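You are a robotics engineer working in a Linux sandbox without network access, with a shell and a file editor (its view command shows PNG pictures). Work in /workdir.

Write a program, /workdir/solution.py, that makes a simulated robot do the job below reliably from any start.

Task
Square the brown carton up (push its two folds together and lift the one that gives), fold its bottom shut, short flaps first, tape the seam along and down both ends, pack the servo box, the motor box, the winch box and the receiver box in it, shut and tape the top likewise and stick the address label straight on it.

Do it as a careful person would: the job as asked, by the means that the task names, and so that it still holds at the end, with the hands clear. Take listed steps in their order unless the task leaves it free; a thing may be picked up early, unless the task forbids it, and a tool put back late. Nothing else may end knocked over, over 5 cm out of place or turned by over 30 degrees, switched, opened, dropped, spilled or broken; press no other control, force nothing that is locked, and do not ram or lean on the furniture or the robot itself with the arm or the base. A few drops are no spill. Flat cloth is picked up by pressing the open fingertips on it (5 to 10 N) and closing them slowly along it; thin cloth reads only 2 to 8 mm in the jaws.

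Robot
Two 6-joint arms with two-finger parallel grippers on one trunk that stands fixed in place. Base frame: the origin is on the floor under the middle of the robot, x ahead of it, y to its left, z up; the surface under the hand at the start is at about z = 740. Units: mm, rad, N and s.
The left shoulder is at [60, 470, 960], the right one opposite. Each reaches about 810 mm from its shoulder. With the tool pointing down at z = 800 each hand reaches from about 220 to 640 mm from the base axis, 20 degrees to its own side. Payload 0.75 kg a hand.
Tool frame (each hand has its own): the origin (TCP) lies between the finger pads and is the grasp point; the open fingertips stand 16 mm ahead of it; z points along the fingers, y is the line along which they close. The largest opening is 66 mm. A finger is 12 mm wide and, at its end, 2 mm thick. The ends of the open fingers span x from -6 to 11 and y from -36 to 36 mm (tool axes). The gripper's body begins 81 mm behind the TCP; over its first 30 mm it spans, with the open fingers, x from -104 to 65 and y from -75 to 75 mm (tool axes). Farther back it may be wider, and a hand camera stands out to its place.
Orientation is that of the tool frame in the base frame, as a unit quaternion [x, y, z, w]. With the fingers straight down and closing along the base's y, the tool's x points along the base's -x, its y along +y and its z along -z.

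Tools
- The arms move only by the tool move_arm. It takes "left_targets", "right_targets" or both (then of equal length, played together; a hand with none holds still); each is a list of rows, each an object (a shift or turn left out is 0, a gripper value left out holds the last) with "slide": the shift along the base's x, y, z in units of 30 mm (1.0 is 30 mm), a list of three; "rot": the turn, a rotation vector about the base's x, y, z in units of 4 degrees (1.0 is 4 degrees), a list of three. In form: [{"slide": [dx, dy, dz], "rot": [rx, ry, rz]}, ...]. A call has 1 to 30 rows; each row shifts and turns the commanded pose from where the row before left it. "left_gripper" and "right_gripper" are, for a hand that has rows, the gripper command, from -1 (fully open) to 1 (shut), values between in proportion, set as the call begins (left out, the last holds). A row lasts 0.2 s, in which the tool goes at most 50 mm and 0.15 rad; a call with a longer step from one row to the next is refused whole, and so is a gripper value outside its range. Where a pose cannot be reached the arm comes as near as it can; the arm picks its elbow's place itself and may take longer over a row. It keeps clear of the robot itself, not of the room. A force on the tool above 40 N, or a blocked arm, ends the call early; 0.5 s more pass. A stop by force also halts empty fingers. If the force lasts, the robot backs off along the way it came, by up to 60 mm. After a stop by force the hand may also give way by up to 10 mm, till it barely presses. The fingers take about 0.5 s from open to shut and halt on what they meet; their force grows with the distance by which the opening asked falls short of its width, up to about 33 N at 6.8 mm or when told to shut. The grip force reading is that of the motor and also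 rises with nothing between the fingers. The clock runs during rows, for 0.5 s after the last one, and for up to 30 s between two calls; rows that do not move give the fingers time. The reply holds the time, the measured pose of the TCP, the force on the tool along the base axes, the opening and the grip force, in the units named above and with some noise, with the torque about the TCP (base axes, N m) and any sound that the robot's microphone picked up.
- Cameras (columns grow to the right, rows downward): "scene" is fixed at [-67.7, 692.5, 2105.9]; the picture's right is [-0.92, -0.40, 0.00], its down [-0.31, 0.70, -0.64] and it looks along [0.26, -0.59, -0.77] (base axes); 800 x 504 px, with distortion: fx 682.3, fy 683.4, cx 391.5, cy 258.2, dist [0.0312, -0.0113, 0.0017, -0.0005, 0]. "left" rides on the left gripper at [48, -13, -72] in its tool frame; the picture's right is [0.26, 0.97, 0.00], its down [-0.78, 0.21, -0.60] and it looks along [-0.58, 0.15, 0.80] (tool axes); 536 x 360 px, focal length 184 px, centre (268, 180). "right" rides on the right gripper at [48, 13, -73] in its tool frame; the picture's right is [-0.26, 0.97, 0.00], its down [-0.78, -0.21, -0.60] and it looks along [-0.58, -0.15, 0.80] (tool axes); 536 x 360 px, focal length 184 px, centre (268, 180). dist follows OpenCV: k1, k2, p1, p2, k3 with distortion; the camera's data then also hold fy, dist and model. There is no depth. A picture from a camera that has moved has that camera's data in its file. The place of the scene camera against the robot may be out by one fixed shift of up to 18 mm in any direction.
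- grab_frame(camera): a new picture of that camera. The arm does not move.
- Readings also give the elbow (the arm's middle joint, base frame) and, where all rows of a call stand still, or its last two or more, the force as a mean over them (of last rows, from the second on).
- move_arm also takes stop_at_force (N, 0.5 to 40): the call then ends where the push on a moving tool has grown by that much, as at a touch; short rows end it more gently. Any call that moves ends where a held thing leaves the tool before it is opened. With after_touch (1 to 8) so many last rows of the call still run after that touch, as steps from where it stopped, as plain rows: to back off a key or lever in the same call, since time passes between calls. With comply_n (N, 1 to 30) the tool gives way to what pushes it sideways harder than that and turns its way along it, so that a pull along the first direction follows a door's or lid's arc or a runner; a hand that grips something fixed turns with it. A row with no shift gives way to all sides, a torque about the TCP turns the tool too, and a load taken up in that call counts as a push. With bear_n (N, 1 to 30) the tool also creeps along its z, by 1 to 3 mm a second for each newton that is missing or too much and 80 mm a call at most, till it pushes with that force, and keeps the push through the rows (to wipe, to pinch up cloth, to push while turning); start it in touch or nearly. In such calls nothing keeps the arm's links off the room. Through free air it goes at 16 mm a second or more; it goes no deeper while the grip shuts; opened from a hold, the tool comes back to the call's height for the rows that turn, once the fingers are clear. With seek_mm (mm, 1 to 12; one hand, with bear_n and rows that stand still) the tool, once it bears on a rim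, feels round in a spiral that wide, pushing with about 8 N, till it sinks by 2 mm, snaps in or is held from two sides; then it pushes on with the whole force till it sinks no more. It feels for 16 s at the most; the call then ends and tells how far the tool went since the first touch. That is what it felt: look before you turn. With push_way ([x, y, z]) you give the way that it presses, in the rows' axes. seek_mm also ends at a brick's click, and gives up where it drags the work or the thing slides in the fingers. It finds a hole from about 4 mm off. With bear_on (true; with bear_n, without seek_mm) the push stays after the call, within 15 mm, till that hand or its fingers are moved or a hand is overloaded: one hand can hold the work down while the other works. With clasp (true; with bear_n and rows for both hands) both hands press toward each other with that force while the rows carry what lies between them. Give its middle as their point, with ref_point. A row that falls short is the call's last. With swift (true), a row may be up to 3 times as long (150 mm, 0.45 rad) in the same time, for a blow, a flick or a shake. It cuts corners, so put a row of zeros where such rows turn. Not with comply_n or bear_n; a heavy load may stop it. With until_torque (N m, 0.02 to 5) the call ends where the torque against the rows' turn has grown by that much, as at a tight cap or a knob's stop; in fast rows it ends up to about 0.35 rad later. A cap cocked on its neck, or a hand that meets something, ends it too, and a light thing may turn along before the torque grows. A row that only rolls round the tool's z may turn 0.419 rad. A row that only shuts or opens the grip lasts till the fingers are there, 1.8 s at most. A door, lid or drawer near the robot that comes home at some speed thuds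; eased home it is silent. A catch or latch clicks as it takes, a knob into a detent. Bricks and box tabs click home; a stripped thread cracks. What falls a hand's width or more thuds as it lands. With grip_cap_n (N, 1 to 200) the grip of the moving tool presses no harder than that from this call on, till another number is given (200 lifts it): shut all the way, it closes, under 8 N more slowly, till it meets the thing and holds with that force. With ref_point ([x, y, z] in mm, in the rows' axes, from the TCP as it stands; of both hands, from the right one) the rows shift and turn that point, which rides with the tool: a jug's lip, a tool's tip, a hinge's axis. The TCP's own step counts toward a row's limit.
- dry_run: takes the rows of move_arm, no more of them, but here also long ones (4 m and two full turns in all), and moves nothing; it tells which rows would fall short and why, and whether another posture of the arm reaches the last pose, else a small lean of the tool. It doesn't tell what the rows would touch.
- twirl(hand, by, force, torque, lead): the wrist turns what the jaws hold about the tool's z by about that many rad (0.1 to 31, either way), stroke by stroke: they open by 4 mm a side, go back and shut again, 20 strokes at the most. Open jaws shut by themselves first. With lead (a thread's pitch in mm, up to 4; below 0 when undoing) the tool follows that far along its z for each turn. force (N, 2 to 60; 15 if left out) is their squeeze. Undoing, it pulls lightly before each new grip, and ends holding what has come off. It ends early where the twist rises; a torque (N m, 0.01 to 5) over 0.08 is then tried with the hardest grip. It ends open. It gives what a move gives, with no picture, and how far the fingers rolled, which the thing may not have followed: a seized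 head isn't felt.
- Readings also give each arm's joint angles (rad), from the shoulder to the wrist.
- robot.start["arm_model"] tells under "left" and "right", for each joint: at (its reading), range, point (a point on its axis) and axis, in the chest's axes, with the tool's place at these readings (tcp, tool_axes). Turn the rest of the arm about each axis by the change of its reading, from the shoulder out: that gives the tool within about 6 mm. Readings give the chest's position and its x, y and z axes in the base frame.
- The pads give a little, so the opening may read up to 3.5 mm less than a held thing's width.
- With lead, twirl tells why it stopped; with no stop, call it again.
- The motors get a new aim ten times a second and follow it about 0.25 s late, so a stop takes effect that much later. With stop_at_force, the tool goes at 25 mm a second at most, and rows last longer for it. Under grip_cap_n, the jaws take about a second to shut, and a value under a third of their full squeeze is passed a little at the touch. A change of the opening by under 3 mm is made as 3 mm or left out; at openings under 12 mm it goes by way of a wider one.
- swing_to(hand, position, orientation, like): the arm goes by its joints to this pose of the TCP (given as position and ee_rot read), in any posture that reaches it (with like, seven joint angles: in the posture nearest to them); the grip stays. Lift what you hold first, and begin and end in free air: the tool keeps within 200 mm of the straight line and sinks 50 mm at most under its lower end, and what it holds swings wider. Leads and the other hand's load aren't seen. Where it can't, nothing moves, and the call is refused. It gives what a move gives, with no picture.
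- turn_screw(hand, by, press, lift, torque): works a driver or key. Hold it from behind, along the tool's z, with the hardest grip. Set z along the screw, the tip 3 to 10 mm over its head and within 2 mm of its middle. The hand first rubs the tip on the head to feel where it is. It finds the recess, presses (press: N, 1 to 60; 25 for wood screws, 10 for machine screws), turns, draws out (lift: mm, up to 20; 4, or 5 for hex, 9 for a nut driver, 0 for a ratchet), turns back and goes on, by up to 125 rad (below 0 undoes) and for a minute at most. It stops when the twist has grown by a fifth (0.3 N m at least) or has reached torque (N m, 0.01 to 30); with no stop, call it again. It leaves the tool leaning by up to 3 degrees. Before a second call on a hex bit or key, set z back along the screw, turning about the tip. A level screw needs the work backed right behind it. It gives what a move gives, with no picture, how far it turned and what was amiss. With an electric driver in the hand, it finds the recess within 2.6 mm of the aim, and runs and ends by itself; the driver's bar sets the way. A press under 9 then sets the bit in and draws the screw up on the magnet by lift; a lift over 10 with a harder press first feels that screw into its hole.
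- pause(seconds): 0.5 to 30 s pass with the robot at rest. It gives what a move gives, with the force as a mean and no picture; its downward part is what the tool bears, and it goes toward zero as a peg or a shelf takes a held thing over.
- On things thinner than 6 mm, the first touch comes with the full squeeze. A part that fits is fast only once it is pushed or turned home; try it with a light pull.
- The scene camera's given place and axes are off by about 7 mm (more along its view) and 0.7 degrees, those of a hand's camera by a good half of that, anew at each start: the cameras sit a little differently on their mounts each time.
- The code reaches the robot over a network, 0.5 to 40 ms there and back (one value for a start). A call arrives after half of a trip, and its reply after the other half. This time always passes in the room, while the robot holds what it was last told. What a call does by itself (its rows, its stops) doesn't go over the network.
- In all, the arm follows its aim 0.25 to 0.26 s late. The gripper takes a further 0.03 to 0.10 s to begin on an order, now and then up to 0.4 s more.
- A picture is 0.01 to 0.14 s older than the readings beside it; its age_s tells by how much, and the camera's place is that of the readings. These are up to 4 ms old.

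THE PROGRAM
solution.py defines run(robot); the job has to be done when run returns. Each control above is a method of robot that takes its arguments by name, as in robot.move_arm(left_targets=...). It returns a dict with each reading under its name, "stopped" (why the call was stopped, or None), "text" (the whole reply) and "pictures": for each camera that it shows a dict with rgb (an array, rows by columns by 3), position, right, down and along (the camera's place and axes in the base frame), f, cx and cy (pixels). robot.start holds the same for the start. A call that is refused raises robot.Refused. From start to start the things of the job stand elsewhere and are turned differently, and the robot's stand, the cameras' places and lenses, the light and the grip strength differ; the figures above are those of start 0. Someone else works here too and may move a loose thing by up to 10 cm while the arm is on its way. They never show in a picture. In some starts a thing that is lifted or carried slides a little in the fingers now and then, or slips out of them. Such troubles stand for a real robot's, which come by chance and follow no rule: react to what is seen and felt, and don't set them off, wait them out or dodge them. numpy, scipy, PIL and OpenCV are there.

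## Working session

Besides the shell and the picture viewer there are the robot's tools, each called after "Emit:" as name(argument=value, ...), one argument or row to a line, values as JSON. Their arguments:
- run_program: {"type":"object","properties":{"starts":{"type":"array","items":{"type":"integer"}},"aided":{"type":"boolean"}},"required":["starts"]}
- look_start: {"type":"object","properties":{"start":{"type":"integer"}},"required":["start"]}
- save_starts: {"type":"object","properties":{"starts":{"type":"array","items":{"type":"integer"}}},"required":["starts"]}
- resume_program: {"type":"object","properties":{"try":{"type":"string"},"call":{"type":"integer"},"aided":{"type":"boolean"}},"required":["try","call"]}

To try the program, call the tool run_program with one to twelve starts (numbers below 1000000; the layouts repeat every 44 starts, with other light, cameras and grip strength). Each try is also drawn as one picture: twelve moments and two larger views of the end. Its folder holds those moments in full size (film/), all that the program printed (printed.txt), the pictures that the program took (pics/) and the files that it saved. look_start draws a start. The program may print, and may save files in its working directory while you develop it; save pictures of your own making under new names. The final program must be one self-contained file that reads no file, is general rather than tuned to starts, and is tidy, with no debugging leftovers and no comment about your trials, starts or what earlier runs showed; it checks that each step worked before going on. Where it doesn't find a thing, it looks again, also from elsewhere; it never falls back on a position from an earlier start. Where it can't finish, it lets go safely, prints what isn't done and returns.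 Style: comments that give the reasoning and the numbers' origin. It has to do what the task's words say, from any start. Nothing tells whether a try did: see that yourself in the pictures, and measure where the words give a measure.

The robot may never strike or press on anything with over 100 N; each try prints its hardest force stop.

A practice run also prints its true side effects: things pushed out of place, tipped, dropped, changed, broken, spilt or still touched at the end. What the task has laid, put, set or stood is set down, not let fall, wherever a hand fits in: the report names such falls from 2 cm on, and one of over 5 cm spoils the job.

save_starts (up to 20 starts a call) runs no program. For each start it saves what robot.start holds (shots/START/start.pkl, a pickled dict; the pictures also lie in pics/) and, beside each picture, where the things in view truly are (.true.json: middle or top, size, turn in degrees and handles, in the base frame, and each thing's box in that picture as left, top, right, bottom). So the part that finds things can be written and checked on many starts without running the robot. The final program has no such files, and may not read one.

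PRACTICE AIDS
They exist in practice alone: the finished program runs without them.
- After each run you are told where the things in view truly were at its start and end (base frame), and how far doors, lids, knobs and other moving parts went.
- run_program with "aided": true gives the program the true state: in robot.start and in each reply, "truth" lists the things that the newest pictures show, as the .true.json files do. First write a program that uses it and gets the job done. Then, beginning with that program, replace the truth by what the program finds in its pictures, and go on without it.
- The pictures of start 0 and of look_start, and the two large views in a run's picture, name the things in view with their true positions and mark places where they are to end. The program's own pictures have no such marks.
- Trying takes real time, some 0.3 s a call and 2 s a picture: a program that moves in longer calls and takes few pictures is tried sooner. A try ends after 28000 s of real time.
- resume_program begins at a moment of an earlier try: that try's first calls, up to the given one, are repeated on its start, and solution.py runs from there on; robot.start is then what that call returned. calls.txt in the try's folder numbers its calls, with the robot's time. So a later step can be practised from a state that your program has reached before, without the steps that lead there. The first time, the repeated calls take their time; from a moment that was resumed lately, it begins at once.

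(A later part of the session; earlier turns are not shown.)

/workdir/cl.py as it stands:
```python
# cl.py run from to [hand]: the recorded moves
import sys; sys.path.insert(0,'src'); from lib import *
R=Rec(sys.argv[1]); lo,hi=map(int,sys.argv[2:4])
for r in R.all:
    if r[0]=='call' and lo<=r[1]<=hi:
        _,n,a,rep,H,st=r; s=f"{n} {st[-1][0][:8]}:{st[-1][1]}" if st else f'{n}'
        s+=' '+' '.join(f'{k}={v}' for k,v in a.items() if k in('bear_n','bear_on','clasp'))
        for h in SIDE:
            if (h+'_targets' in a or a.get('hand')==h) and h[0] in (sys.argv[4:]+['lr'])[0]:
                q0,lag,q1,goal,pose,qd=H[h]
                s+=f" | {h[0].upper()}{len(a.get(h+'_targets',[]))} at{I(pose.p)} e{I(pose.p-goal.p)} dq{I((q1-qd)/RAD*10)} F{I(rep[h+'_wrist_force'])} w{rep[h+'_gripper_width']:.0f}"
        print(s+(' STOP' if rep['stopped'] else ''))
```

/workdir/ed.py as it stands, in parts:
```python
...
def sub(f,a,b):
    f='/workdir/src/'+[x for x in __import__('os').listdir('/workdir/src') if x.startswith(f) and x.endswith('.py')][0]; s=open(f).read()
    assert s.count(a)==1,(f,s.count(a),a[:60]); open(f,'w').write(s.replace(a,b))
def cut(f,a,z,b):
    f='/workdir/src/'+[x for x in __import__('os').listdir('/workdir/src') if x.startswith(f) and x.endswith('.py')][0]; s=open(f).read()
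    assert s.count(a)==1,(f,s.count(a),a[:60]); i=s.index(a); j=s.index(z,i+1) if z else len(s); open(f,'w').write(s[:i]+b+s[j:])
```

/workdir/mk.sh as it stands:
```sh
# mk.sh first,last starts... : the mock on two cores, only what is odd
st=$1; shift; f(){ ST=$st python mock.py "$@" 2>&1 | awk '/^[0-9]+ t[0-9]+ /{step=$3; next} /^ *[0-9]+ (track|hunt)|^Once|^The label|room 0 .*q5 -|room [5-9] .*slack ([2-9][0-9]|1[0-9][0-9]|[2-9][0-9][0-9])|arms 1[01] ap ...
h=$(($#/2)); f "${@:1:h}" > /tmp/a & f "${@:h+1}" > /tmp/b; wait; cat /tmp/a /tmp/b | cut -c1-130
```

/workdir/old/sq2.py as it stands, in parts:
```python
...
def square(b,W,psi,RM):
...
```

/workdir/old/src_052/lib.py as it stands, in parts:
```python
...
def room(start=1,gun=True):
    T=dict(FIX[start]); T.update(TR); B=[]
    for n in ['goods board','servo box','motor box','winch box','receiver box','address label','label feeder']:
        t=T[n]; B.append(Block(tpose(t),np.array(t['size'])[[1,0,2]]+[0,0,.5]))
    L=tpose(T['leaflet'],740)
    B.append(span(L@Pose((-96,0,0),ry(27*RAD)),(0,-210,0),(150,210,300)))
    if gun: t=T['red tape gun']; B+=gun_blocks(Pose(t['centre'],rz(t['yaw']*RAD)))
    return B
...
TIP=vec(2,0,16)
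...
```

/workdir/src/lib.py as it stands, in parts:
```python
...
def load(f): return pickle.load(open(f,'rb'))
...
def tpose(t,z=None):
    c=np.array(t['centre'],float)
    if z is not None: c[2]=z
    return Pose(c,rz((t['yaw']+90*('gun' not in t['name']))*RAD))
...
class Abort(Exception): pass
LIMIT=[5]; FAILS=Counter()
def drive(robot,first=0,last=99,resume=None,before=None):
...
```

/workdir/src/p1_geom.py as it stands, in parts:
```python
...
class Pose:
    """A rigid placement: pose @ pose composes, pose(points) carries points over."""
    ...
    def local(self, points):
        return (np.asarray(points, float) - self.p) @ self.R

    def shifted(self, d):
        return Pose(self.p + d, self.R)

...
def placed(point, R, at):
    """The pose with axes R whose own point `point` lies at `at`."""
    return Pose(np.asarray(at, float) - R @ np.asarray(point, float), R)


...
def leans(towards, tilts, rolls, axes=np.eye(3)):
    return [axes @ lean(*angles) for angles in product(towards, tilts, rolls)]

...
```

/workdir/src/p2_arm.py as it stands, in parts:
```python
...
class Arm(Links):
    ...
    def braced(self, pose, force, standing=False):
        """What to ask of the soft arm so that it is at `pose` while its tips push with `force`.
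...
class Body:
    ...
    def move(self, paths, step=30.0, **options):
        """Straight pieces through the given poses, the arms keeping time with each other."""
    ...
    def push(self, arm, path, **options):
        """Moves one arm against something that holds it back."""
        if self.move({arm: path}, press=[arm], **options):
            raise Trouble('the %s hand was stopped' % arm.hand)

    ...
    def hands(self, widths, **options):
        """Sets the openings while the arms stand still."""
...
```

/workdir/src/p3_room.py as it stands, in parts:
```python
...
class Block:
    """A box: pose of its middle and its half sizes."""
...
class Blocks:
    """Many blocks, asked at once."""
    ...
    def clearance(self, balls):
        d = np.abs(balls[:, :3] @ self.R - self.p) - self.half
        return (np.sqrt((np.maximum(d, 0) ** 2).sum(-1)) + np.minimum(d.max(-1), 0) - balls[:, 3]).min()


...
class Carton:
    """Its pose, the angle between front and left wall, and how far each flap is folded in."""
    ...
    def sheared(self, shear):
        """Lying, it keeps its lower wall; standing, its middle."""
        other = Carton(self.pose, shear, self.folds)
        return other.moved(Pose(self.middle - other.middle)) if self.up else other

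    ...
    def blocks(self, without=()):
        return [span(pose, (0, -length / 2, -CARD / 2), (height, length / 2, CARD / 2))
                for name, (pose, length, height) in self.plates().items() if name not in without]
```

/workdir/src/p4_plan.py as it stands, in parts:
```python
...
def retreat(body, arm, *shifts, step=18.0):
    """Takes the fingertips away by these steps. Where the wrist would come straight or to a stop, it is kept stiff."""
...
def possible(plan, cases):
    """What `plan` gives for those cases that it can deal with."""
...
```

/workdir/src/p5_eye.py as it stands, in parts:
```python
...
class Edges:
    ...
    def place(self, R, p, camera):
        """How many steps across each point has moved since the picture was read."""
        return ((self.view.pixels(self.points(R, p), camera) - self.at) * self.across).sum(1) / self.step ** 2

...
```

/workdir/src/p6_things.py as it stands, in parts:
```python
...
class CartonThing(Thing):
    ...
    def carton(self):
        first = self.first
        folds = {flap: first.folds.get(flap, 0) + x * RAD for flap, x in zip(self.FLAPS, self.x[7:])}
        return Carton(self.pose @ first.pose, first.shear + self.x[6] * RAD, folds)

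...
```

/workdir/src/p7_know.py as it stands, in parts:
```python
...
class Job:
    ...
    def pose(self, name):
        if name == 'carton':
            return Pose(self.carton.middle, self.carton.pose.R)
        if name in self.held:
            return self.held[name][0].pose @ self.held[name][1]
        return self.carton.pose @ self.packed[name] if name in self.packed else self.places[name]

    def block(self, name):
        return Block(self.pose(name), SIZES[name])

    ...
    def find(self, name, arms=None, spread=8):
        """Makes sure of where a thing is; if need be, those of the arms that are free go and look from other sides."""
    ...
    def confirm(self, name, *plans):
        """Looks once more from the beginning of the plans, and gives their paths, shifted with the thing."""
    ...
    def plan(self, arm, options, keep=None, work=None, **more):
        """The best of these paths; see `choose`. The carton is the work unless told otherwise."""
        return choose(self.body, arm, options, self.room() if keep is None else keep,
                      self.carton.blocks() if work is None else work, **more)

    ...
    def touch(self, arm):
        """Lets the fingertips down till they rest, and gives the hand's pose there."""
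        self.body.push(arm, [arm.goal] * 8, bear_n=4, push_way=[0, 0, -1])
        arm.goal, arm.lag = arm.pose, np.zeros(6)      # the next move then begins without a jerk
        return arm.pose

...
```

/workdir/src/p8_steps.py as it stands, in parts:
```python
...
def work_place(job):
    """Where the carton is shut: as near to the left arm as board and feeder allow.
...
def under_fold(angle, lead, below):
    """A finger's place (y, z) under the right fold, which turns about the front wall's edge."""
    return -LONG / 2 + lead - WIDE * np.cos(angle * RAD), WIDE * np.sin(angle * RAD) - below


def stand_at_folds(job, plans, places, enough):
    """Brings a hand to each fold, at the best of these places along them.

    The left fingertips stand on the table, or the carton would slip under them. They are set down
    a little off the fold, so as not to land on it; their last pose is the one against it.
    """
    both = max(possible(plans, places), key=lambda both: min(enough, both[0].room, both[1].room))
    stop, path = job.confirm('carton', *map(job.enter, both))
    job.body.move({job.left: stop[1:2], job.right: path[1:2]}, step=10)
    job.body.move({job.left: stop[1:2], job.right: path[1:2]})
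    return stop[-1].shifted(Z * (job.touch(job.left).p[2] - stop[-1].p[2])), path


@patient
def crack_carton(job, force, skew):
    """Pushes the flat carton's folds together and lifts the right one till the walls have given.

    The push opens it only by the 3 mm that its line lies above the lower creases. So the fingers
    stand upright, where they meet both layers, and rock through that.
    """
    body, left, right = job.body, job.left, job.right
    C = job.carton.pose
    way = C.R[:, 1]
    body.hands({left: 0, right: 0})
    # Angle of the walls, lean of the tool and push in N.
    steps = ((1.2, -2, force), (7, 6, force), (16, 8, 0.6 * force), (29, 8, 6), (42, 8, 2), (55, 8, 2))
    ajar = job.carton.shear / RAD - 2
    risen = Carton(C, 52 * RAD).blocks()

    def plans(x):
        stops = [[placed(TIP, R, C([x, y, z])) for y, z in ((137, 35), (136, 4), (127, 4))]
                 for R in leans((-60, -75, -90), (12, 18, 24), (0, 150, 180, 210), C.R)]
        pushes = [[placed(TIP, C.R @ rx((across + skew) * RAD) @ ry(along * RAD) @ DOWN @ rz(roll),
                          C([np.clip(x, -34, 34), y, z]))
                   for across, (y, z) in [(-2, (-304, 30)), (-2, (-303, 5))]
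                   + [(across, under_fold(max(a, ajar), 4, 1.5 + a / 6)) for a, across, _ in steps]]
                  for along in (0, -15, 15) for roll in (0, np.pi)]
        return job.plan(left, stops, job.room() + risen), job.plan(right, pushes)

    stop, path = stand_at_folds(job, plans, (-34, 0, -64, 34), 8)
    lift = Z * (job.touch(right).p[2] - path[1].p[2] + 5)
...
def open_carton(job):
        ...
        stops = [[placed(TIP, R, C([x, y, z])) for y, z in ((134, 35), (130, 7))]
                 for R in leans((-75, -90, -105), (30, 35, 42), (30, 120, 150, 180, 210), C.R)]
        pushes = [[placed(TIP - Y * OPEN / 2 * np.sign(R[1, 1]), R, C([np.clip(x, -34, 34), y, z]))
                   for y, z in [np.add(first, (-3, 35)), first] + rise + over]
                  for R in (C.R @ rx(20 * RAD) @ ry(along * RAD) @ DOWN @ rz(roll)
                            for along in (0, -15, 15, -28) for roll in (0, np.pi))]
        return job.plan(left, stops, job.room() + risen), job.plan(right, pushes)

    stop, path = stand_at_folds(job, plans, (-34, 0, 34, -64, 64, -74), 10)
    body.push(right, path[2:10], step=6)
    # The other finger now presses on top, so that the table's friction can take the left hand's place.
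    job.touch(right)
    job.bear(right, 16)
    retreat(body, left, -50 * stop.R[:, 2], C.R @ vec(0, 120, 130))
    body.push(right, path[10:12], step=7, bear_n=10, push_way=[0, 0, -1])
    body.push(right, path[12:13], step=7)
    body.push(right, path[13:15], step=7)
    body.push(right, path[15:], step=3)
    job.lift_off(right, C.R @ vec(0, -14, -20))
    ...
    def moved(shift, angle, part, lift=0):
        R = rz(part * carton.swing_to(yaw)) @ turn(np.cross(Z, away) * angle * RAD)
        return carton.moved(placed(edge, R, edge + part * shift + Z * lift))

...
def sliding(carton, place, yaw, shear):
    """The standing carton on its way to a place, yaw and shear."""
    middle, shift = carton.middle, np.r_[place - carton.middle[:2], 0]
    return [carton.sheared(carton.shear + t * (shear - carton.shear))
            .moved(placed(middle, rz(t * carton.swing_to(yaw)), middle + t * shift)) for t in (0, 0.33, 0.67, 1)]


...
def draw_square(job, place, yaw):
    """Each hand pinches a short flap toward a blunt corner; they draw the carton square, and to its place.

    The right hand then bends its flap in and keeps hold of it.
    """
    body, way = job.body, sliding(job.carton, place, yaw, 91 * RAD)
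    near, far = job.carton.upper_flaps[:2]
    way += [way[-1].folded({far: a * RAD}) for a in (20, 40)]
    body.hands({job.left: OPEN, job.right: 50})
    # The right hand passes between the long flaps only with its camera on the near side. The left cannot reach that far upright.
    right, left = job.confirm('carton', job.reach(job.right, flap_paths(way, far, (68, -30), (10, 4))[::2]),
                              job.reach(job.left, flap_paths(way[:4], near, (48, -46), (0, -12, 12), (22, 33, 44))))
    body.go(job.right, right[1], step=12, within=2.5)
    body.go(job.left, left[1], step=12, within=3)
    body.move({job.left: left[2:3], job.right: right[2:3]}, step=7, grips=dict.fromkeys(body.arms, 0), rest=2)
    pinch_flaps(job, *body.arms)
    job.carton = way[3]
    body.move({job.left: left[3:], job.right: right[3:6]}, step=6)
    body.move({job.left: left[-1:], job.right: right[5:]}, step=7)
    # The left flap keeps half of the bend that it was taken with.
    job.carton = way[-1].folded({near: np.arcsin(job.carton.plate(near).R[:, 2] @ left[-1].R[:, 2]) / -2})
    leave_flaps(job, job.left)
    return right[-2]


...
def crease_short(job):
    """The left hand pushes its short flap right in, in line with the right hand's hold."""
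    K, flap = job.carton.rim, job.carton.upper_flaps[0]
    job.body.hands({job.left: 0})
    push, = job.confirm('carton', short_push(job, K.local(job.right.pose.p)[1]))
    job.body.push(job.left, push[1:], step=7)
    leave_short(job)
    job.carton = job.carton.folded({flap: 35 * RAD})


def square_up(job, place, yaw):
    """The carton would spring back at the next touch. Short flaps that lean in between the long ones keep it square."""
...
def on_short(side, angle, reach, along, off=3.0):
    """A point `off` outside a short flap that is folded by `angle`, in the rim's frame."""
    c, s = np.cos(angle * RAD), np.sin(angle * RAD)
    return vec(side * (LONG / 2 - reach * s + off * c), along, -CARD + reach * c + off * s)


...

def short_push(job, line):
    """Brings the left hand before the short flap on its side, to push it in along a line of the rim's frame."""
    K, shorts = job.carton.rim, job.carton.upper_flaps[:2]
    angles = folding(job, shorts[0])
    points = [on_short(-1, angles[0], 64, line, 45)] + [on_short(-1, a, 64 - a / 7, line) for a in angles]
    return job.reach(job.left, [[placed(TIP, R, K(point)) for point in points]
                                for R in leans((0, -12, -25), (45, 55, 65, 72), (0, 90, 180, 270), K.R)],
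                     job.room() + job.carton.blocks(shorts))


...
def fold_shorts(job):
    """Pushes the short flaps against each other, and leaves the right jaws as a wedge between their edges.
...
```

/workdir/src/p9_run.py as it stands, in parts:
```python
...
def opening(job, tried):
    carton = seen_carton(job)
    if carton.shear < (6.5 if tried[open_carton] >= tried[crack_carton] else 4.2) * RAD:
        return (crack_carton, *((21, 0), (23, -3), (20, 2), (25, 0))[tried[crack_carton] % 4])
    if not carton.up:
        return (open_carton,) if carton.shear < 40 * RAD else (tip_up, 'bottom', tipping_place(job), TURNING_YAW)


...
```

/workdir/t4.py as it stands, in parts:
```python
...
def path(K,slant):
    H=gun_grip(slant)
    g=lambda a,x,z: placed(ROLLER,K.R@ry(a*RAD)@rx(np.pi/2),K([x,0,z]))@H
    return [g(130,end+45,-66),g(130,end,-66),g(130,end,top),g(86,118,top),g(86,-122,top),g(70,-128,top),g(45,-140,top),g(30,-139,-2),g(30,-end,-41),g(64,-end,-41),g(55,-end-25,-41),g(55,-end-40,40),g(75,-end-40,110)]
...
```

```bash
cd /workdir; python t15.py 093/0 093/17 093/5 093/9 095/0 095/17 095/2 095/9 096/0 096/11 096/17 096/9 097/0 097/11 097/14 097/3 100/0 100/14 100/17 100/9 2>&1 | cut -c1-230 | tail -60; python lg.py 100/0 30 140 | cut -c1-170 | head -50
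```

```text
093/0 41 [349,-269] W2.0>8.7 L(-75,24,180)[-35,131,1] R(-170,14,-170)[-25,-305,4] | [-36,133,0] [-27,-273,69] F-5,15,9/3,-14,-4 | [-36,132,0] [-27,-252,103] F2,0,10/-1,-13,-1
093/17 41 [464,-213] W2.0>12.3 L(-75,24,150)[-34,128,0] R(-7,16,-8)[-28,-306,0] | [-35,130,0] [-31,-280,54] F6,-5,9/-2,-13,-4 | [-34,130,1] [-29,-255,99] F-8,21,6/-3,-9,-3
093/5 41 [394,-193] W2.0>2.0 L(-60,20,150)[-29,120,4] R(-171,14,-171)[-34,-302,1] | [-26,118,4] [-33,-305,1] F-5,8,2/1,-1,1 STOP in row 8  | [-27,124,4] [-32,-303,70] F8,-11,0/-1,0,-7
093/5 62 [396,-192] W2.0>5.7 L(-60,19,150)[-31,125,1] R(-172,14,-172)[-31,-303,1] | [-29,123,1] [-31,-281,64] F-8,17,22/-2,-19,-1 | [-29,124,0] [-29,-259,99] F-11,22,20/-5,-18,4
093/9 43 [447,-143] W2.0>6.9 L(-74,18,-150)[-29,128,-2] R(-54,2,-54)[-25,-303,4] | [-28,126,-2] [-28,-279,67] F-10,20,13/-3,-17,-4 | [-27,127,-2] [-26,-258,102] F-14,21,13/-4,-16,2
095/0 41 [350,-269] W2.0>4.7 L(-60,25,0)[-29,127,3] R(-171,14,-170)[-30,-303,2] | [-24,124,2] [-31,-276,72] F-3,14,15/-2,-19,0 | [-22,126,2] [-29,-272,85] F6,-9,2/-2,-1,4 STOP in row 5 
095/0 75 [347,-274] W4.7>4.5 L(-74,25,-179)[-34,125,3] R(-170,14,-170)[-28,-304,3] | [-29,124,4] [-27,-304,1] F6,-10,0/-4,1,1 STOP in row 9  | [-37,124,6] [-29,-304,72] F4,-5,-4/-1,1,-8
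095/0 103 [346,-275] W4.5>6.6 L(-73,25,-178)[-29,127,3] R(-158,14,-158)[-27,-304,2] | [-25,123,3] [-23,-305,1] F7,-13,4/-2,-3,0 STOP in row 4  | [-28,121,21] [-29,-303,73] F3,-5,-5/-1,2,-7
095/17 41 [463,-213] W2.0>6.0 L(-75,24,150)[-35,130,1] R(-8,17,-9)[-25,-305,0] | [-42,129,1] [-31,-282,51] F-1,6,9/3,-16,-4 | [-40,129,1] [-29,-260,94] F-2,6,8/1,-15,2
095/2 41 [428,-172] W2.0>5.5 L(-74,25,-149)[-29,126,0] R(-7,17,-7)[-23,-302,4] | [-19,124,1] [-25,-278,72] F-10,24,20/-3,-20,2 | [-19,124,1] [-24,-257,104] F-8,19,19/-5,-19,6
095/9 45 [450,-146] W2.0>7.2 L(-74,19,-150)[-33,129,0] R(-172,14,-172)[-29,-302,1] | [-33,130,-1] [-30,-278,59] F2,6,9/-1,-14,-2 | [-32,130,0] [-28,-256,98] F-4,8,7/-4,-15,2
096/0 41 [350,-270] W2.0>11.1 L(-60,25,0)[-32,129,2] R(-171,14,-170)[-29,-303,2] | [-35,129,1] [-31,-285,38] F-1,9,11/0,-19,-5 | [-35,129,2] [-29,-228,128] F-1,12,9/-4,-17,11
096/11 41 [458,-119] W2.0>2.0 L(-60,20,0)[-30,124,5] R(-69,2,-69)[-31,-302,-2] | [-25,120,3] [-31,-294,26] F-1,13,17/1,-21,-7 | [-23,122,3] [-22,-276,114] F-2,3,2/-1,-1,2 STOP in row 22
096/11 60 [465,-121] W2.0>2.0 L(-59,19,1)[-31,128,1] R(-48,3,-48)[-28,-304,2] | [-29,126,1] [-24,-302,1] F2,-4,-1/2,0,-1 STOP in row 3  | [-29,126,2] [-30,-222,130] F3,-2,0/-1,-1,-8
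096/11 83 [465,-121] W2.0>2.0 L(-60,20,0)[-31,126,1] R(-70,5,-70)[-28,-302,2] | [-30,123,1] [-25,-299,-1] F-2,3,1/-3,1,-2 STOP in row 3  | [-30,124,1] [-29,-222,130] F-1,1,0/0,0,-8
096/11 102 [466,-122] W2.0>2.0 L(-60,20,0)[-31,125,3] R(30,2,31)[-28,-303,3] | [-29,122,1] [-23,-298,1] F-3,5,1/-2,0,0 STOP in row 3  | [-29,121,2] [-30,-222,131] F-2,2,1/-1,-1,-8
096/11 121 [467,-125] W2.0>2.0 L(-60,20,0)[-30,123,6] R(-66,2,-67)[-30,-303,-2] | [-26,119,2] [-34,-295,24] F-7,23,18/2,-21,-5 | [-23,121,3] [-26,-279,110] F3,-3,3/1,0,1 STOP in row 22
096/11 140 [472,-129] W2.0>9.8 L(-60,19,0)[-32,128,1] R(-59,2,-59)[-30,-301,-2] | [-31,124,0] [-32,-289,24] F-4,17,11/1,-18,-5 | [-31,124,1] [-27,-231,126] F-3,14,11/-8,-17,9
096/17 41 [465,-215] W2.0>11.4 L(-74,24,150)[-36,132,0] R(-9,17,-10)[-24,-305,2] | [-45,130,1] [-31,-288,30] F5,-8,6/0,-14,-5 | [-44,130,1] [-26,-229,127] F2,-3,5/-2,-11,5
096/9 43 [449,-145] W2.0>2.0 L(-73,20,-148)[-31,124,3] R(-37,3,-38)[-23,-301,4] | [-25,122,2] [-26,-294,35] F-4,19,19/-2,-25,-5 | [-23,124,3] [-19,-278,113] F1,-1,0/5,2,3 STOP in row 20
096/9 60 [455,-149] W2.0>10.5 L(-60,26,-150)[-32,127,-1] R(-78,2,-79)[-34,-303,-3] | [-28,123,-1] [-31,-294,30] F-5,20,18/-2,-26,-3 | [-27,123,-1] [-26,-230,130] F-4,17,15/-8,-20,15
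097/0 40 [351,-269] W2.0>2.0 L(-61,26,-1)[-29,125,4] R(-172,14,-171)[-32,-304,3] | [-21,123,5] [-34,-295,18] F4,-9,0/1,-1,3 STOP in row 17 | [-22,123,4] [-32,-212,131] F2,-3,0/-1,-1,-8
097/0 61 [351,-270] W2.0>2.0 L(-60,26,0)[-30,124,5] R(-173,16,-172)[-36,-304,0] | [-24,119,5] [-35,-303,0] F6,-9,1/1,0,0 STOP in row 9  | [-10,132,5] [-25,-264,126] F5,-7,3/-1,-1,3 STOP in row 30
097/0 79 [370,-262] W2.0>9.8 L(-60,24,-150)[-33,131,1] R(-161,15,-160)[-31,-302,2] | [-34,132,1] [-32,-284,37] F5,6,14/-3,-20,-5 | [-34,132,0] [-30,-226,128] F2,9,11/-4,-18,13
097/11 40 [458,-119] W2.0>8.3 L(-60,20,0)[-29,123,7] R(-45,3,-46)[-26,-301,5] | [-27,122,1] [-33,-289,33] F-5,14,15/-1,-17,-5 | [-27,121,1] [-28,-229,132] F-4,14,14/-6,-16,10
097/14 39 [420,-88] W2.0>9.5 L(-60,18,0)[-33,130,2] R(-5,17,-6)[-30,-302,2] | [-34,132,2] [-31,-285,30] F-3,11,9/1,-16,-4 | [-34,132,2] [-25,-225,129] F-2,11,8/-6,-14,8
097/3 39 [364,-75] W2.0>13.8 L(-60,19,0)[-34,128,2] R(-175,14,-175)[-30,-302,1] | [-32,123,3] [-20,-297,2] F-2,8,11/-1,-4,-1 STOP in row 10 | [-26,132,2] [-28,-221,132] F1,7,4/-3,-12,4
100/0 40 [350,-269] W2.0>2.0 L(-61,26,-1)[-31,130,2] R(-171,14,-171)[-30,-304,3] | [-37,131,2] [-33,-288,23] F4,-8,2/-1,-1,5 STOP in row 17 | [-37,131,1] [-32,-211,129] F4,-7,0/0,-1,-8
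100/0 64 [349,-265] W2.0>2.0 L(-61,26,-1)[-31,132,2] R(-159,15,-159)[-32,-303,2] | [-32,132,2] [-38,-291,2] F6,-13,3/-2,-2,2 STOP in row 10 | [-32,132,1] [-31,-222,124] F4,-7,0/0,-1,-8
100/0 87 [351,-259] W2.0>2.0 L(-88,25,-147)[-28,131,6] R(-179,14,-179)[-28,-304,2] | [-49,116,8] [-37,-271,42] F-10,12,5/-1,0,-9 | [-49,117,8] [-36,-210,127] F-7,9,5/0,1,-7
100/0 105 [351,-231] W2.0>2.0 L(-89,24,-180)[-34,135,9] R(-172,14,-172)[-32,-303,4] | [-52,124,9] [-40,-274,42] F-11,14,12/-2,-4,-9 | [-47,130,11] [-33,-251,125] F-6,10,1/2,0,1 STOP in row 24
100/0 125 [350,-206] W2.0>2.0 L(-90,18,-149)[-31,136,10] R(-172,14,-171)[-30,-303,2] | [-51,124,8] [-37,-275,41] F-9,15,9/0,-4,-9 | [-48,130,11] [-29,-252,125] F-4,7,2/0,-1,4 STOP in row 23
100/0 143 [351,-181] W2.0>2.0 L(-89,12,-179)[-35,135,9] R(-162,16,-161)[-34,-301,0] | [-48,125,8] [-33,-274,39] F-2,4,13/-1,-5,-8 | [-44,130,12] [-24,-252,120] F0,0,0/1,0,5 STOP in row 22
100/0 165 [355,-158] W2.0>2.0 L(-90,12,-180)[-35,137,10] R(-180,14,180)[-29,-302,2] | [-50,126,7] [-31,-276,42] F-1,3,11/-1,-4,-8 | [-48,130,10] [-22,-257,120] F0,0,3/4,0,3 STOP in row 21
100/0 183 [355,-136] W2.0>2.0 L(-73,12,-148)[-34,135,9] R(-173,15,-173)[-31,-302,0] | [-50,128,8] [-32,-272,38] F-1,3,15/5,-2,-8 | [-47,131,12] [-21,-250,119] F-1,0,2/4,0,3 STOP in row 22
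100/14 39 [420,-88] W2.0>12.3 L(-74,19,1)[-31,131,2] R(-6,17,-7)[-27,-303,3] | [-32,131,2] [-34,-282,40] F-5,27,15/-2,-12,-6 | [-32,130,2] [-29,-222,135] F-4,23,14/-2,-10,3
100/17 40 [464,-214] W2.0>2.0 L(-75,24,-150)[-32,135,1] R(-8,16,-8)[-26,-305,0] | [-30,130,2] [-32,-295,1] F4,-11,0/0,-1,4 STOP in row 12 | [-31,130,1] [-22,-223,130] F4,-6,0/7,-2,-5
100/17 62 [472,-211] W2.0>2.0 L(-60,25,-150)[-33,132,1] R(-17,17,-18)[-29,-304,1] | [-37,130,2] [-36,-295,1] F-7,15,2/3,0,0 STOP in row 13 | [-37,130,2] [-28,-222,127] F-2,5,1/0,-1,-8
100/17 81 [470,-209] W2.0>11.1 L(-60,26,-150)[-34,130,3] R(-3,17,-3)[-28,-305,2] | [-37,131,1] [-40,-285,39] F3,1,11/0,-13,-5 | [-37,131,1] [-34,-223,133] F2,3,10/-3,-9,3
100/9 42 [447,-143] W2.0>11.4 L(-74,12,-149)[-33,135,-1] R(-52,2,-51)[-25,-303,4] | [-34,131,-1] [-35,-283,41] F-11,26,14/-1,-11,-6 | [-34,131,-1] [-33,-224,132] F-9,23,14/-3,-10,1
##### 100_start0
== 38 stage 1
40 crack_carton 21 0
     left room 3 (-65, 24, 0) slack 24 q5 0.8
>>58 stopped in row 17 (left hand): the force on the tool passed its limit at 40 N (the readings are L[4,-9,2] R[-1,0,5]
64 crack_carton 23 -3
     left room 2 (-65, 24, 0) slack 29 q5 0.8
>>80 stopped in row 10 (left hand): the force on the tool passed its limit at 40 N (the readings are L[5,-13,3] R[-2,-1,2]
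87 crack_carton 20 2
     left room 4 (-96, 24, -150) slack 21 q5 0.9
105 crack_carton 25 0
     left room -2 (-96, 24, 180) slack 46 q5 0.8
>>120 stopped in row 24 (right hand): the force on the tool passed its limit at 41 N (the readings ar L[-5,11,1] R[2,-1,1]
 125 hunt board slr 67/87%/1.3 [338,22,744] y-5 | err[-3,1,0] y0 0s
 125 hunt motor slr 33/82%/3.6 [280,-24,769] y-14 | err[-2,0,0] y-1 2s
 125 hunt receiver slr 20/100%/3.4! [384,-56,761] y-2 | err[0,-23,0] y3 2s
125 crack_carton 21 0
>>138 stopped in row 23 (right hand): the force on the tool passed its limit at 40 N (the readings ar L[-4,8,2] R[0,-1,4]
```

```bash
cd /workdir; cat > t16.py <<'E'
import sys,json; sys.path.insert(0,'src'); from lib import *
print(SIZES['board'])
for s in range(20):
    T={}
    for f in _g.glob(f'shots/{s}/pics/*.true.json') if False else __import__('glob').glob(f'shots/{s}/**/*.true.json',recursive=True):
        j=json.load(open(f)); j=j if isinstance(j,list) else j.get('things',j)
        for t in j: T[t['name']]=t
    if 'brown carton' not in T or 'goods board' not in T: print(s,list(T)); continue
    C=tpose(T['brown carton'],740); B=Block(tpose(T['goods board']),SIZES['board'])
    out=[]
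    for x in (-64,-34,0,34,64):
        p=C([x,124,4]); l=B.pose.local(p); d=np.abs(l[:2])-B.half[:2]; out.append(round(np.linalg.norm(np.maximum(d,0))))
    bx=[n for n in T if n.endswith('box')]
    print(s,I(C.p[:2]),round(C.yaw/RAD),'board',I(B.pose.p[:2]),round(B.pose.yaw/RAD),'gap',out,'box',[round(min(np.linalg.norm((C([x,130,0])-T[n]['centre'])[:2]) for n in bx)) for x in(-34,34)])
E
python t16.py
```

```text
(190, 200, 9)
0 [350,-270] -5 board [339,-6] -2 gap [36, 38, 40, 41, 43] box [91, 86]
1 [395,-148] 0 board [331,104] -6 gap [27, 24, 21, 23, 48] box [69, 89]
2 [435,-172] 2 board [390,113] 5 gap [61, 62, 64, 66, 67] box [113, 110]
3 [362,-75] -7 board [335,198] 5 gap [40, 46, 53, 60, 66] box [99, 105]
4 [363,-127] 1 board [334,156] -5 gap [63, 60, 56, 53, 50] box [112, 100]
5 [395,-198] 0 board [340,57] 0 gap [31, 31, 31, 31, 39] box [79, 86]
6 [437,-89] 4 board [427,214] -4 gap [88, 84, 79, 74, 70] box [131, 117]
7 [442,-161] -3 board [431,106] -1 gap [41, 42, 43, 44, 45] box [92, 88]
8 [459,-171] -5 board [426,116] 3 gap [57, 61, 66, 70, 75] box [114, 116]
9 ['servo box', 'brown carton inside', 'motor box', 'winch box', 'receiver box', 'address label', 'goods board', 'brown carton left bottom flap', 'brown carton left wall', 'label feeder', 'brown carton front bottom flap', 'brown carton left top flap', 'brown carton front top flap', 'brown carton back bottom flap', 'brown carton right bottom flap', 'brown carton back wall']
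10 [374,-205] -6 board [339,61] -3 gap [37, 38, 40, 42, 50] box [86, 96]
11 [462,-116] 5 board [433,166] 3 gap [61, 60, 59, 58, 57] box [107, 103]
12 [417,-164] 1 board [383,110] 3 gap [49, 50, 51, 53, 54] box [102, 97]
13 [481,-128] 4 board [437,153] 9 gap [55, 58, 61, 64, 66] box [104, 109]
14 [419,-85] 9 board [373,211] 0 gap [84, 79, 74, 68, 64] box [129, 113]
15 [408,-183] -8 board [374,108] 2 gap [59, 64, 70, 76, 82] box [113, 124]
16 [395,-48] 0 board [329,197] -4 gap [21, 18, 16, 19, 45] box [63, 84]
17 [465,-215] 11 board [434,59] -3 gap [67, 60, 52, 43, 36] box [107, 88]
18 ['brown carton', 'servo box', 'brown carton inside', 'motor box', 'winch box', 'receiver box', 'address label', 'brown carton back bottom flap', 'brown carton back wall', 'brown carton front bottom flap', 'brown carton left bottom flap', 'brown carton back top flap', 'brown carton left wall', 'brown carton front top flap', 'brown carton left top flap', 'red tape gun']
19 ['brown carton', 'servo box', 'brown carton inside', 'motor box', 'winch box', 'receiver box', 'address label', 'brown carton back wall', 'brown carton back top flap', 'brown carton back bottom flap', 'brown carton front top flap', 'brown carton left wall', 'brown carton front bottom flap', 'red tape gun', 'brown carton left top flap', 'brown carton left bottom flap']
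```

```bash
cd /workdir; cp -r src old/src_100; cat ed.py; python - <<'E'
from ed import *
cut('p8','def stand_at_folds','@patient\ndef open_carton','''def stand_at_folds(job, plans, places, enough):
    """Brings a hand over each fold, at the best of these places along them, and lets the left one down.

    Its fingertips stand on the table, or the carton would slip under them.
    """
    both = max(possible(plans, places), key=lambda both: min(enough, both[0].room, both[1].room))
    stop, path = job.confirm('carton', *map(job.enter, both))
    job.body.go(job.left, stop[1], step=10, within=2)
    return job.touch(job.left), path


@patient
def crack_carton(job, force, skew):
    """Pushes the flat carton's folds together and lifts the right one till the walls have given.

    The push opens it only by the 3 mm that its line lies above the lower creases. So the fingers
    stand upright, where they meet both layers, and rock through that.
    """
    body, left, right = job.body, job.left, job.right
    C = job.carton.pose
    way = C.R[:, 1]
    body.hands({left: 0, right: 0})
    # Angle of the walls, lean of the tool and push in N.
    steps = ((1.2, -2, force), (7, 6, force), (16, 8, 0.6 * force), (29, 8, 6), (42, 8, 2), (55, 8, 2))
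    ajar = job.carton.shear / RAD - 2
    risen = Carton(C, 52 * RAD).blocks()

    def plans(x):
        stops = [[placed(TIP, R, C([x, y, z])) for y, z in ((136, 35), (135, 5), (124, 5))]
                 for R in leans((-60, -75, -90), (12, 18, 24), (0, 150, 180, 210), C.R)]
        pushes = [[placed(TIP, C.R @ rx((across + skew) * RAD) @ ry(along * RAD) @ DOWN @ rz(roll),
                          C([np.clip(x, -34, 34), y, z]))
                   for across, (y, z) in [(-2, (-306, 30)), (-2, (-305, 5))]
                   + [(across, under_fold(max(a, ajar), 4, 1.5 + a / 6)) for a, across, _ in steps]]
                  for along in (0, -15, 15) for roll in (0, np.pi)]
        return job.plan(left, stops, job.room() + risen), job.plan(right, pushes)

    stop, path = stand_at_folds(job, plans, (-34, 0, -64, 34), 8)
    # Landed on the fold, the left fingers would hold it shut. So they come from the side, and push the carton
    # on till it is 45 mm from the board.
    spare = Blocks([job.block('board')]).clearance(np.array([[*stop(TIP), 0]])) + C.local(stop(TIP))[1] - 124
    body.push(left, [stop.shifted(way * (128 - np.clip(45 - spare, 5, 30) - C.local(stop(TIP))[1]))], step=2.5,
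              bear_n=3, push_way=[0, 0, -1])
    stop = job.touch(left)
    slid = Pose(way * min(0, C.local(stop(TIP))[1] - 128))
    job.carton = job.carton.moved(slid)
    path, = job.confirm('carton', Plan(right, [slid @ pose for pose in path], None, 0))
    body.go(right, *path[:2], step=10, within=2)
    lift = Z * (job.touch(right).p[2] - path[1].p[2] + 5)
    pushes = [right.braced(pose.shifted(lift), way * s[2]) for pose, s in zip(path[2:], steps)]
    # The left arm is not led, and soon left alone: stretched out, it would read its own friction as a force of 25 N.
    body.move({left: [left.braced(stop, -way * s[2], standing=True) for s in steps[:3]], right: pushes[:3]},
              press=body.arms, unled=[left], step=4)
    body.move({right: pushes[3:]}, press=[right], step=5)
    body.go(right, *[pose.shifted(-way * 4) for pose in path[6:3:-1]], path[1].shifted(Z * 25), path[0].shifted(Z * 40), step=10)
    retreat(body, left, way * 14 + Z * 4, -90 * stop.R[:, 2])
    job.carton = job.carton.sheared(12 * RAD)


''')
sub('p8','''    stop, path = stand_at_folds(job, plans, (-34, 0, 34, -64, 64, -74), 10)
    body.push(right, path[2:10], step=6)''','''    stop, path = stand_at_folds(job, plans, (-34, 0, 34, -64, 64, -74), 10)
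    body.go(right, path[1], step=10, within=2)
    body.push(right, path[2:10], step=6)''')
sub('p9','((21, 0), (23, -3), (20, 2), (25, 0))','((19, 0), (22, -3), (16, 2), (25, 0))')
E
cat > solution.py <<F
import sys; sys.path.insert(0,'/workdir/src')
from lib import *
def run(robot):
    LIMIT[0]=4; drive(robot,0,2)
F
bash mk.sh 0,2 0 16 2>&1 | tail -20
```

```text
# sub(file, old, new): exact, unique replacement; between(file, start, end, new): replace from start up to (not including) end
def sub(f,a,b):
    f='/workdir/src/'+[x for x in __import__('os').listdir('/workdir/src') if x.startswith(f) and x.endswith('.py')][0]; s=open(f).read()
    assert s.count(a)==1,(f,s.count(a),a[:60]); open(f,'w').write(s.replace(a,b))
def cut(f,a,z,b):
    f='/workdir/src/'+[x for x in __import__('os').listdir('/workdir/src') if x.startswith(f) and x.endswith('.py')][0]; s=open(f).read()
    assert s.count(a)==1,(f,s.count(a),a[:60]); i=s.index(a); j=s.index(z,i+1) if z else len(s); open(f,'w').write(s[:i]+b+s[j:])
   crack_carton: left room 4 (-65, 24, 0) slack 23 q5 0.8
0 DONE 42 calls 113 s; cpu 2
16 DONE 41 calls 110 s; cpu 3
```

```bash
cd /workdir; python lg.py 100/9 100 230 -a | cut -c1-200 | head -70; python cl.py 100/9 117 150 | cut -c1-220 | tail -32
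```

```text
##### 100_start9
 100 slr 354/89%/1.8 b[393,-183,876] y9 W76 bb-4 | err[-1,-1,-1] y0 W0
== 100 stage 2
 103 slr 381/89%/1.8 b[392,-184,876] y9 W76 bb-5 | err[-2,-2,-1] y0 W1
103 shift_carton [397,-160]
 108 slr 366/93%/1.8 b[392,-184,876] y9 W76 | err[-2,-2,-1] y0 W1
 117 slr 395/92%/1.7 b[406,-170,876] y55 W68 | err[-1,-2,-1] y0 W1
117 square_up [397,-160]; 117 draw_square [397,-160]
 126 slr 422/89%/1.2 b[405,-169,876] y55 W68 | err[-2,-1,-1] y0 W1
 136 slr 287/94%/1.5 b[394,-156,876] y52 W89 lb-15 bb-4 rb38 | err[-1,-2,-1] y0 W1
136 crease_short
 145 slr 263/92%/1.3 b[393,-156,876] y52 W89 lb-15 rb39 | err[-1,-1,-1] y0 W1
 153 slr 290/42%/2.2! b[393,-156,876] y52 W89 lb35 rb25 | err[24,40,-1] y-24 W23 lb=4 bb=-10
 153 hunt slr 386/89%/0.8 b[369,-198,876] y77 W67 lb36 bb-11 rb19 | err[-1,-3,-1] y1 W0 lb=4 2s
 153 slr 367/91%/1.3 b[369,-198,876] y77 W67 bb-11 rb19 | err[-1,-2,-1] y1 W0
153 square_up [397,-160]; 153 draw_square [397,-160]
 162 slr 383/92%/1.2 b[368,-198,876] y77 W67 bb-12 rb19 | err[-1,-2,-1] y0 W0
 172 slr 308/88%/1.4 b[386,-158,876] y54 W88 lb-17 bb-13 rb37 | err[-1,-2,-3] y1 W0
172 crease_short
 179 slr 300/94%/1.3 b[384,-158,876] y54 W88 lb-19 bb-10 rb36 | err[-2,-1,-3] y0 W1
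 187 slr 290/40%/2.2! b[384,-158,876] y54 W88 lb35 bb-10 rb25 | err[16,48,-1] y-25 W24 lb=2 rb=18
 187 hunt slr 359/86%/0.8 b[368,-207,876] y80 W65 bb-9 rb36 | err[-1,-1,-1] y1 W0 rb=18 6s
 187 slr 358/88%/1.3 b[367,-207,876] y80 W65 bb-10 rb36 | err[-1,-1,-1] y1 W0 rb=18
187 shift_carton [397,-160]
 194 slr 576/94%/1.1 b[367,-207,876] y79 W65 bb-12 rb34 | err[-2,-2,-1] y0 W0 rb=18
 203 slr 535/91%/1.5 b[391,-167,876] y44 W69 bb-11 rb55 | err[-1,-1,-1] y0 W1 rb=18
203 square_up [397,-160]; 203 draw_square [397,-160]
     right room 1 (-72, 55, -93) slack 43 q5 2.0
     left room -35 (-50, 45, 102) slack 117 q5 0.6
  !!207 draw_square: Trouble('the left hand has no room for its next step') line [223]
Once more, as the left hand has no room for its next step.
 212 s 119/93%/4.0 b[389,-165,876] y46 W67 bb-15 rb55 | err[-2,-4,-1] y2 W-3 rb=18
212 square_up [397,-160]; 212 draw_square [397,-160]
     right room 2 (-73, 55, -93) slack 38 q5 2.0
     left room -31 (-51, 45, 102) slack 120 q5 0.6
  !!214 draw_square: Trouble('the left hand has no room for its next step') line [223]
Once more, as the left hand has no room for its next step.
 218 s 116/91%/4.5! b[377,-145,876] y47 W70 lb-4 bb-21 rb55 | err[-6,-7,-1] y1 W-2 bb=-10 rb=18
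 221 sr 222/94%/2.1 b[380,-141,876] y46 W72 bb-18 rb55 | err[-2,-3,-1] y0 W0 bb=-10 rb=18
221 square_up [397,-160]; 221 draw_square [397,-160]
     right room -5 (-66, 55, -93) slack 45 q5 2.0
     left room -34 (-45, 45, 102) slack 124 q5 0.6
  !!224 draw_square: Trouble('the left hand has no room for its next step') line [223]
Once more, as the left hand has no room for its next step.
 228 s 118/85%/5.7! b[369,-131,876] y46 W74 lb-6 bb-18 rb55 | err[-2,-12,-1] y0 W2 bb=-10 rb=18
118 draw_squ:220  | L3 at[390,137,923] e[-5,3,-5] dq[2,-4,15,-3,-6,0] F[-1,1,-2] w66
119 draw_squ:222  | R18 at[481,-255,1038] e[-2,0,-1] dq[1,-6,12,0,-8,-5] F[-16,-8,-7] w50
120 draw_squ:222  | R1 at[483,-256,1039] e[0,-1,0] dq[-1,-1,1,0,0,-1] F[-18,-8,-8] w50
121 draw_squ:223  | L18 at[335,-40,1017] e[-4,-1,-10] dq[8,1,15,-15,-16,23] F[-6,11,-2] w66
122 draw_squ:223  | L1 at[338,-40,1027] e[-1,-2,0] dq[3,1,-1,-6,-4,2] F[-5,8,-5] w66
123 draw_squ:223  | L1 at[338,-38,1025] e[-1,0,-1] dq[0,1,0,0,3,-1] F[7,-11,3] w66
127 draw_squ:224  | R5 at[479,-255,990] e[1,-1,0] dq[-1,4,-5,0,6,-3] F[18,7,4] w50
128 draw_squ:225  | L6 at[347,-76,971] e[1,-1,1] dq[-1,2,-5,2,3,-3] F[-7,14,-2] w66
129 draw_squ:226  | L7 at[330,-56,966] e[-1,-4,3] dq[3,0,-3,1,-6,-3] F[8,-15,1] w3 | R7 at[478,-255,992] e[0,0,2] dq[0,-4,3,-1,-3,7] F[15,7,6] w3
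130 draw_squ:229  | L10 at[309,-34,965] e[0,-2,3] dq[1,-1,-3,-1,-3,0] F[6,-12,2] w3 | R10 at[474,-257,991] e[1,0,1] dq[-1,-1,0,0,-2,4] F[17,7,4] w3
131 draw_squ:230  | L17 at[308,-32,964] e[-1,0,2] dq[2,-3,1,-3,-1,2] F[3,-8,2] w3 | R17 at[440,-230,977] e[2,0,2] dq[-2,-2,0,-4,-5,0] F[3,0,6] w3
132 leave_fl:159  | L3 at[308,-30,963] e[-1,2,0] dq[1,-3,4,-5,0,9] F[2,-4,0] w50
133 leave_fl:161  | L5 at[286,3,1019] e[-1,0,-1] dq[2,1,1,-1,0,1] F[6,-11,0] w50
137 crease_s:241  | L3 at[285,4,1019] e[-2,0,-1] dq[2,0,2,1,2,-4] F[5,-10,1] w0
138 short_pu:297  | L30 at[246,-44,986] e[0,-1,-3] dq[1,5,-1,-7,-1,7] F[-1,-1,4] w0
139 short_pu:297  | L11 at[224,-61,978] e[0,-1,-4] dq[2,5,-1,-6,0,5] F[1,-3,5] w0
140 short_pu:297  | L1 at[225,-60,978] e[0,0,-4] dq[0,5,-1,-2,1,-3] F[2,-10,-3] w0
141 short_pu:297  | L1 at[224,-60,984] e[-1,0,2] dq[0,-3,1,0,-1,-3] F[2,-14,0] w0
142 short_pu:297  | L1 at[226,-59,981] e[1,1,-1] dq[-1,1,-1,2,3,-1] F[-3,12,-2] w0
146 crease_s:243  | L24 at[304,-132,947] e[-8,-5,13] dq[8,-10,-1,-1,-3,-2] F[-4,-2,12] w0
147 leave_sh:304  | L13 at[222,-67,1007] e[0,1,1] dq[1,-2,4,-8,-1,10] F[3,-13,-1] w0
148 square_u:253  | R8 at[451,-239,986] e[-3,4,0] dq[4,-4,5,5,-5,-4] F[-12,-9,-4] w3
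149 leave_fl:159  | R3 at[451,-238,985] e[-3,4,-1] dq[3,0,0,9,1,-5] F[-10,-7,-4] w50
150 leave_fl:161  | R5 at[435,-220,1051] e[-1,0,0] dq[0,-1,1,3,-1,-4] F[-4,-4,-7] w50
```

```bash
cd /workdir; python - <<'E'
from ed import *
sub('p8','sliding(job.carton, place, yaw, 91 * RAD)','sliding(job.carton, place, yaw, 95 * RAD)')
sub('p8','''    """Each hand pinches a short flap toward a blunt corner; they draw the carton square, and to its place.
''','''    """Each hand pinches a short flap toward a blunt corner; they draw the carton to its place, and a little past square.
''')
sub('p8','''    """The left hand pushes its short flap right in, in line with the right hand's hold."""''','''    """The left hand pushes its short flap right in, in line with the right hand's hold.

    The push would let the walls swing back, so the fingertips also rub the flap the other way.
    """''')
sub('p8','short_push(job, K.local(job.right.pose.p)[1]))','short_push(job, K.local(job.right.pose.p)[1], 24))')
sub('p8','def short_push(job, line):','def short_push(job, line, drift=0):')
sub('p8','''[on_short(-1, a, 64 - a / 7, line) for a in angles]''','''[on_short(-1, a, 64 - a / 7, line + drift * min(1, k / 4))
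                                                        for k, a in enumerate(angles)]''')
E
cat > solution.py <<F
import sys; sys.path.insert(0,'/workdir/src')
from lib import *
def run(robot):
    LIMIT[0]=2; PEEK.add('crease_short'); PEEK_ROWS[0]=4
    def before(job):
        square_up(job, work_place(job), WORK_YAW); job.find('carton'); fold_shorts(job); job.find('carton',[job.left]); raise Abort('x')
    drive(robot,2,2,resume=('100/9',117),before=before)
F
```

```text
(no output)
```

Emit:
resume_program(
  try="100_start9",
  call=117,
  aided=true,
)

```text
start 9: the program ran to its end; ended at 307 s after 94 calls; force stops 0; side effects: post carton right bottom is still touched; post carton left bottom is still touched; post carton back bottom is still touched; picture: runs/101_start9/film.png
truly, at the start (base frame, mm): servo box middle [343.0, 157.0, 765.0], turned -90.0 degrees; brown carton inside top [400.0, -148.0, 828.0], turned -90.0 degrees; motor box middle [343.0, 57.0, 769.0], turned -90.0 degrees; winch box middle [437.0, 157.0, 767.0], turned -90.0 degrees; receiver box middle [437.0, 57.0, 761.0], turned -90.0 degrees; address label middle [569.0, 82.0, 815.0], turned -90.0 degrees; goods board middle [390.0, 107.0, 744.0], turned -90.0 degrees; brown carton left bottom flap middle [355.0, -113.0, 749.0], turned to 0.0 degrees (shut 90.0, open 0.0); brown carton left wall middle [445.0, -113.0, 749.0], turned to 2.0 degrees (shut 90.0, open 0.0); label feeder middle [595.0, 82.0, 777.0], turned -90.0 degrees; brown carton front bottom flap middle [351.0, -148.0, 742.0], turned to 0.0 degrees (shut 90.0, open 0.0); brown carton left top flap middle [535.0, -113.0, 749.0], turned to 0.0 degrees (shut 90.0, open 0.0); brown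 carton front top flap middle [539.0, -148.0, 742.0], turned to 0.0 degrees (shut 90.0, open 0.0); brown carton back bottom flap middle [351.0, -318.0, 752.0], turned to 0.0 degrees (shut 90.0, open 0.0); brown carton right bottom flap middle [355.0, -353.0, 745.0], turned to -0.0 degrees (shut 90.0, open 0.0); brown carton back wall middle [445.0, -318.0, 752.0], turned to 178.0 degrees (shut 90.0, open 0.0)
truly, at the end (base frame, mm): brown carton middle [321.0, -215.0, 876.0], turned -38.0 degrees; servo box middle [342.0, 161.0, 765.0], turned -90.0 degrees; brown carton inside top [375.0, -147.0, 921.0], turned -38.0 degrees; motor box middle [343.0, 62.0, 769.0], turned -89.0 degrees; winch box middle [436.0, 162.0, 767.0], turned -90.0 degrees; receiver box middle [436.0, 63.0, 761.0], turned -90.0 degrees; address label middle [569.0, 82.0, 815.0], turned -90.0 degrees; brown carton right bottom flap middle [442.0, -198.0, 911.0], turned to 106.7 degrees (shut 90.0, open 0.0); brown carton left bottom flap middle [315.0, -101.0, 921.0], turned to 93.6 degrees (shut 90.0, open 0.0); brown carton front bottom flap middle [320.0, -216.0, 970.0], turned to -1.4 degrees (shut 90.0, open 0.0); brown carton back wall middle [434.0, -83.0, 876.0], turned to 92.3 degrees (shut 90.0, open 0.0); brown carton back bottom flap middle [437.0, -80.0, 970.0], turned to -5.4 degrees (shut 90.0, open 0.0); brown carton right wall middle [473.0, -225.0, 876.0], turned to 87.7 degrees (shut 90.0, open 0.0); brown carton left wall middle [282.0, -73.0, 876.0], turned to 87.7 degrees (shut 90.0, open 0.0); brown carton front top flap middle [321.0, -215.0, 783.0], turned to 0.3 degrees (shut 90.0, open 0.0); brown carton back top flap middle [434.0, -83.0, 783.0], turned to 0.6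 degrees (shut 90.0, open 0.0)
truly, parts that move: brown carton left bottom flap turns from 90 (shut) to 0 (open) degrees: 0 at the start, -26.3 to 93.6 on the way, 93.6 at the end; brown carton left wall turns from 90 (shut) to 0 (open) degrees: 2 at the start, 2 to 118 on the way, 87.7 at the end; brown carton front bottom flap turns from 90 (shut) to 0 (open) degrees: 0 at the start, -1.4 to 2.7 on the way, -1.4 at the end; brown carton left top flap turns from 90 (shut) to 0 (open) degrees: 0 at the start, 0 to 0 on the way, 0 at the end; brown carton front top flap turns from 90 (shut) to 0 (open) degrees: 0 at the start, -0.2 to 1.4 on the way, 0.3 at the end; brown carton back bottom flap turns from 90 (shut) to 0 (open) degrees: 0 at the start, -15.4 to 0 on the way, -5.4 at the end; brown carton right bottom flap turns from 90 (shut) to 0 (open) degrees: -0 at the start, -1.4 to 106.7 on the way, 106.7 at the end; brown carton back wall turns from 90 (shut) to 0 (open) degrees: 178 at the start, 45 to 178 on the way, 92.3 at the end
FAILED Abort('x')
```

```bash
cd /workdir; python lg.py 101/9 100 330 -a | cut -c1-200 | head -70
```

```text
##### 101_start9
117 draw_square [397,-160]
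 129 slr 394/88%/1.3 b[406,-169,876] y55 W68 | err[-1,-2,-1] y0 W1
 139 slr 334/95%/1.5 b[394,-155,876] y52 W95 lb-13 bb-7 rb35 | err[0,-1,-1] y0 W1
 139 hunt board slr 51/49%/5.9! [392,110,744] y0 0s
139 crease_short
     peek 140 b[391,-157,877] y52 W94 lb-12 rb37
 154 slr 306/90%/1.3 b[392,-154,876] y52 W94 lb-12 bb-6 rb37 | err[-2,0,-1] y0 W0
     peek 155 b[391,-157,876] y52 W94 lb-12 rb38
     peek 157 b[391,-157,876] y52 W94 rb38
     peek 159 b[392,-158,877] y52 W94 lb17 rb39
     peek 161 b[393,-159,877] y52 W94 lb34 rb39
     peek 163 b[394,-158,876] y51 W95 lb52 rb39
     peek 165 b[394,-158,876] y51 W95 lb68 bb-7 rb39
     peek 167 b[394,-158,877] y51 W94 lb32 bb-6 rb39
     peek 169 b[394,-159,877] y51 W94 lb32 bb-6 rb39
     peek 171 b[394,-159,877] y51 W94 lb32 bb-6 rb39
     peek 173 b[394,-159,877] y51 W94 lb32 bb-6 rb40
 182 slr 344/98%/1.2 b[394,-155,876] y54 W92 lb34 bb-6 rb18 | err[-1,0,-1] y1 W0
 191 slr 351/98%/1.5 b[394,-156,876] y54 W92 lb34 bb-7 rb16 | err[-1,-2,-1] y0 W0
 202 slr 216/89%/1.5 b[389,-151,876] y52 W90 fb-4 lb92 rb86 | err[-1,1,-1] y1 W0
 211 slr 230/95%/1.5 b[380,-146,876] y52 W88 lb94 rb98 | err[-1,-1,-1] y0 W1 rb=107
FAILED Abort('x') 2 min cpu 15
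```

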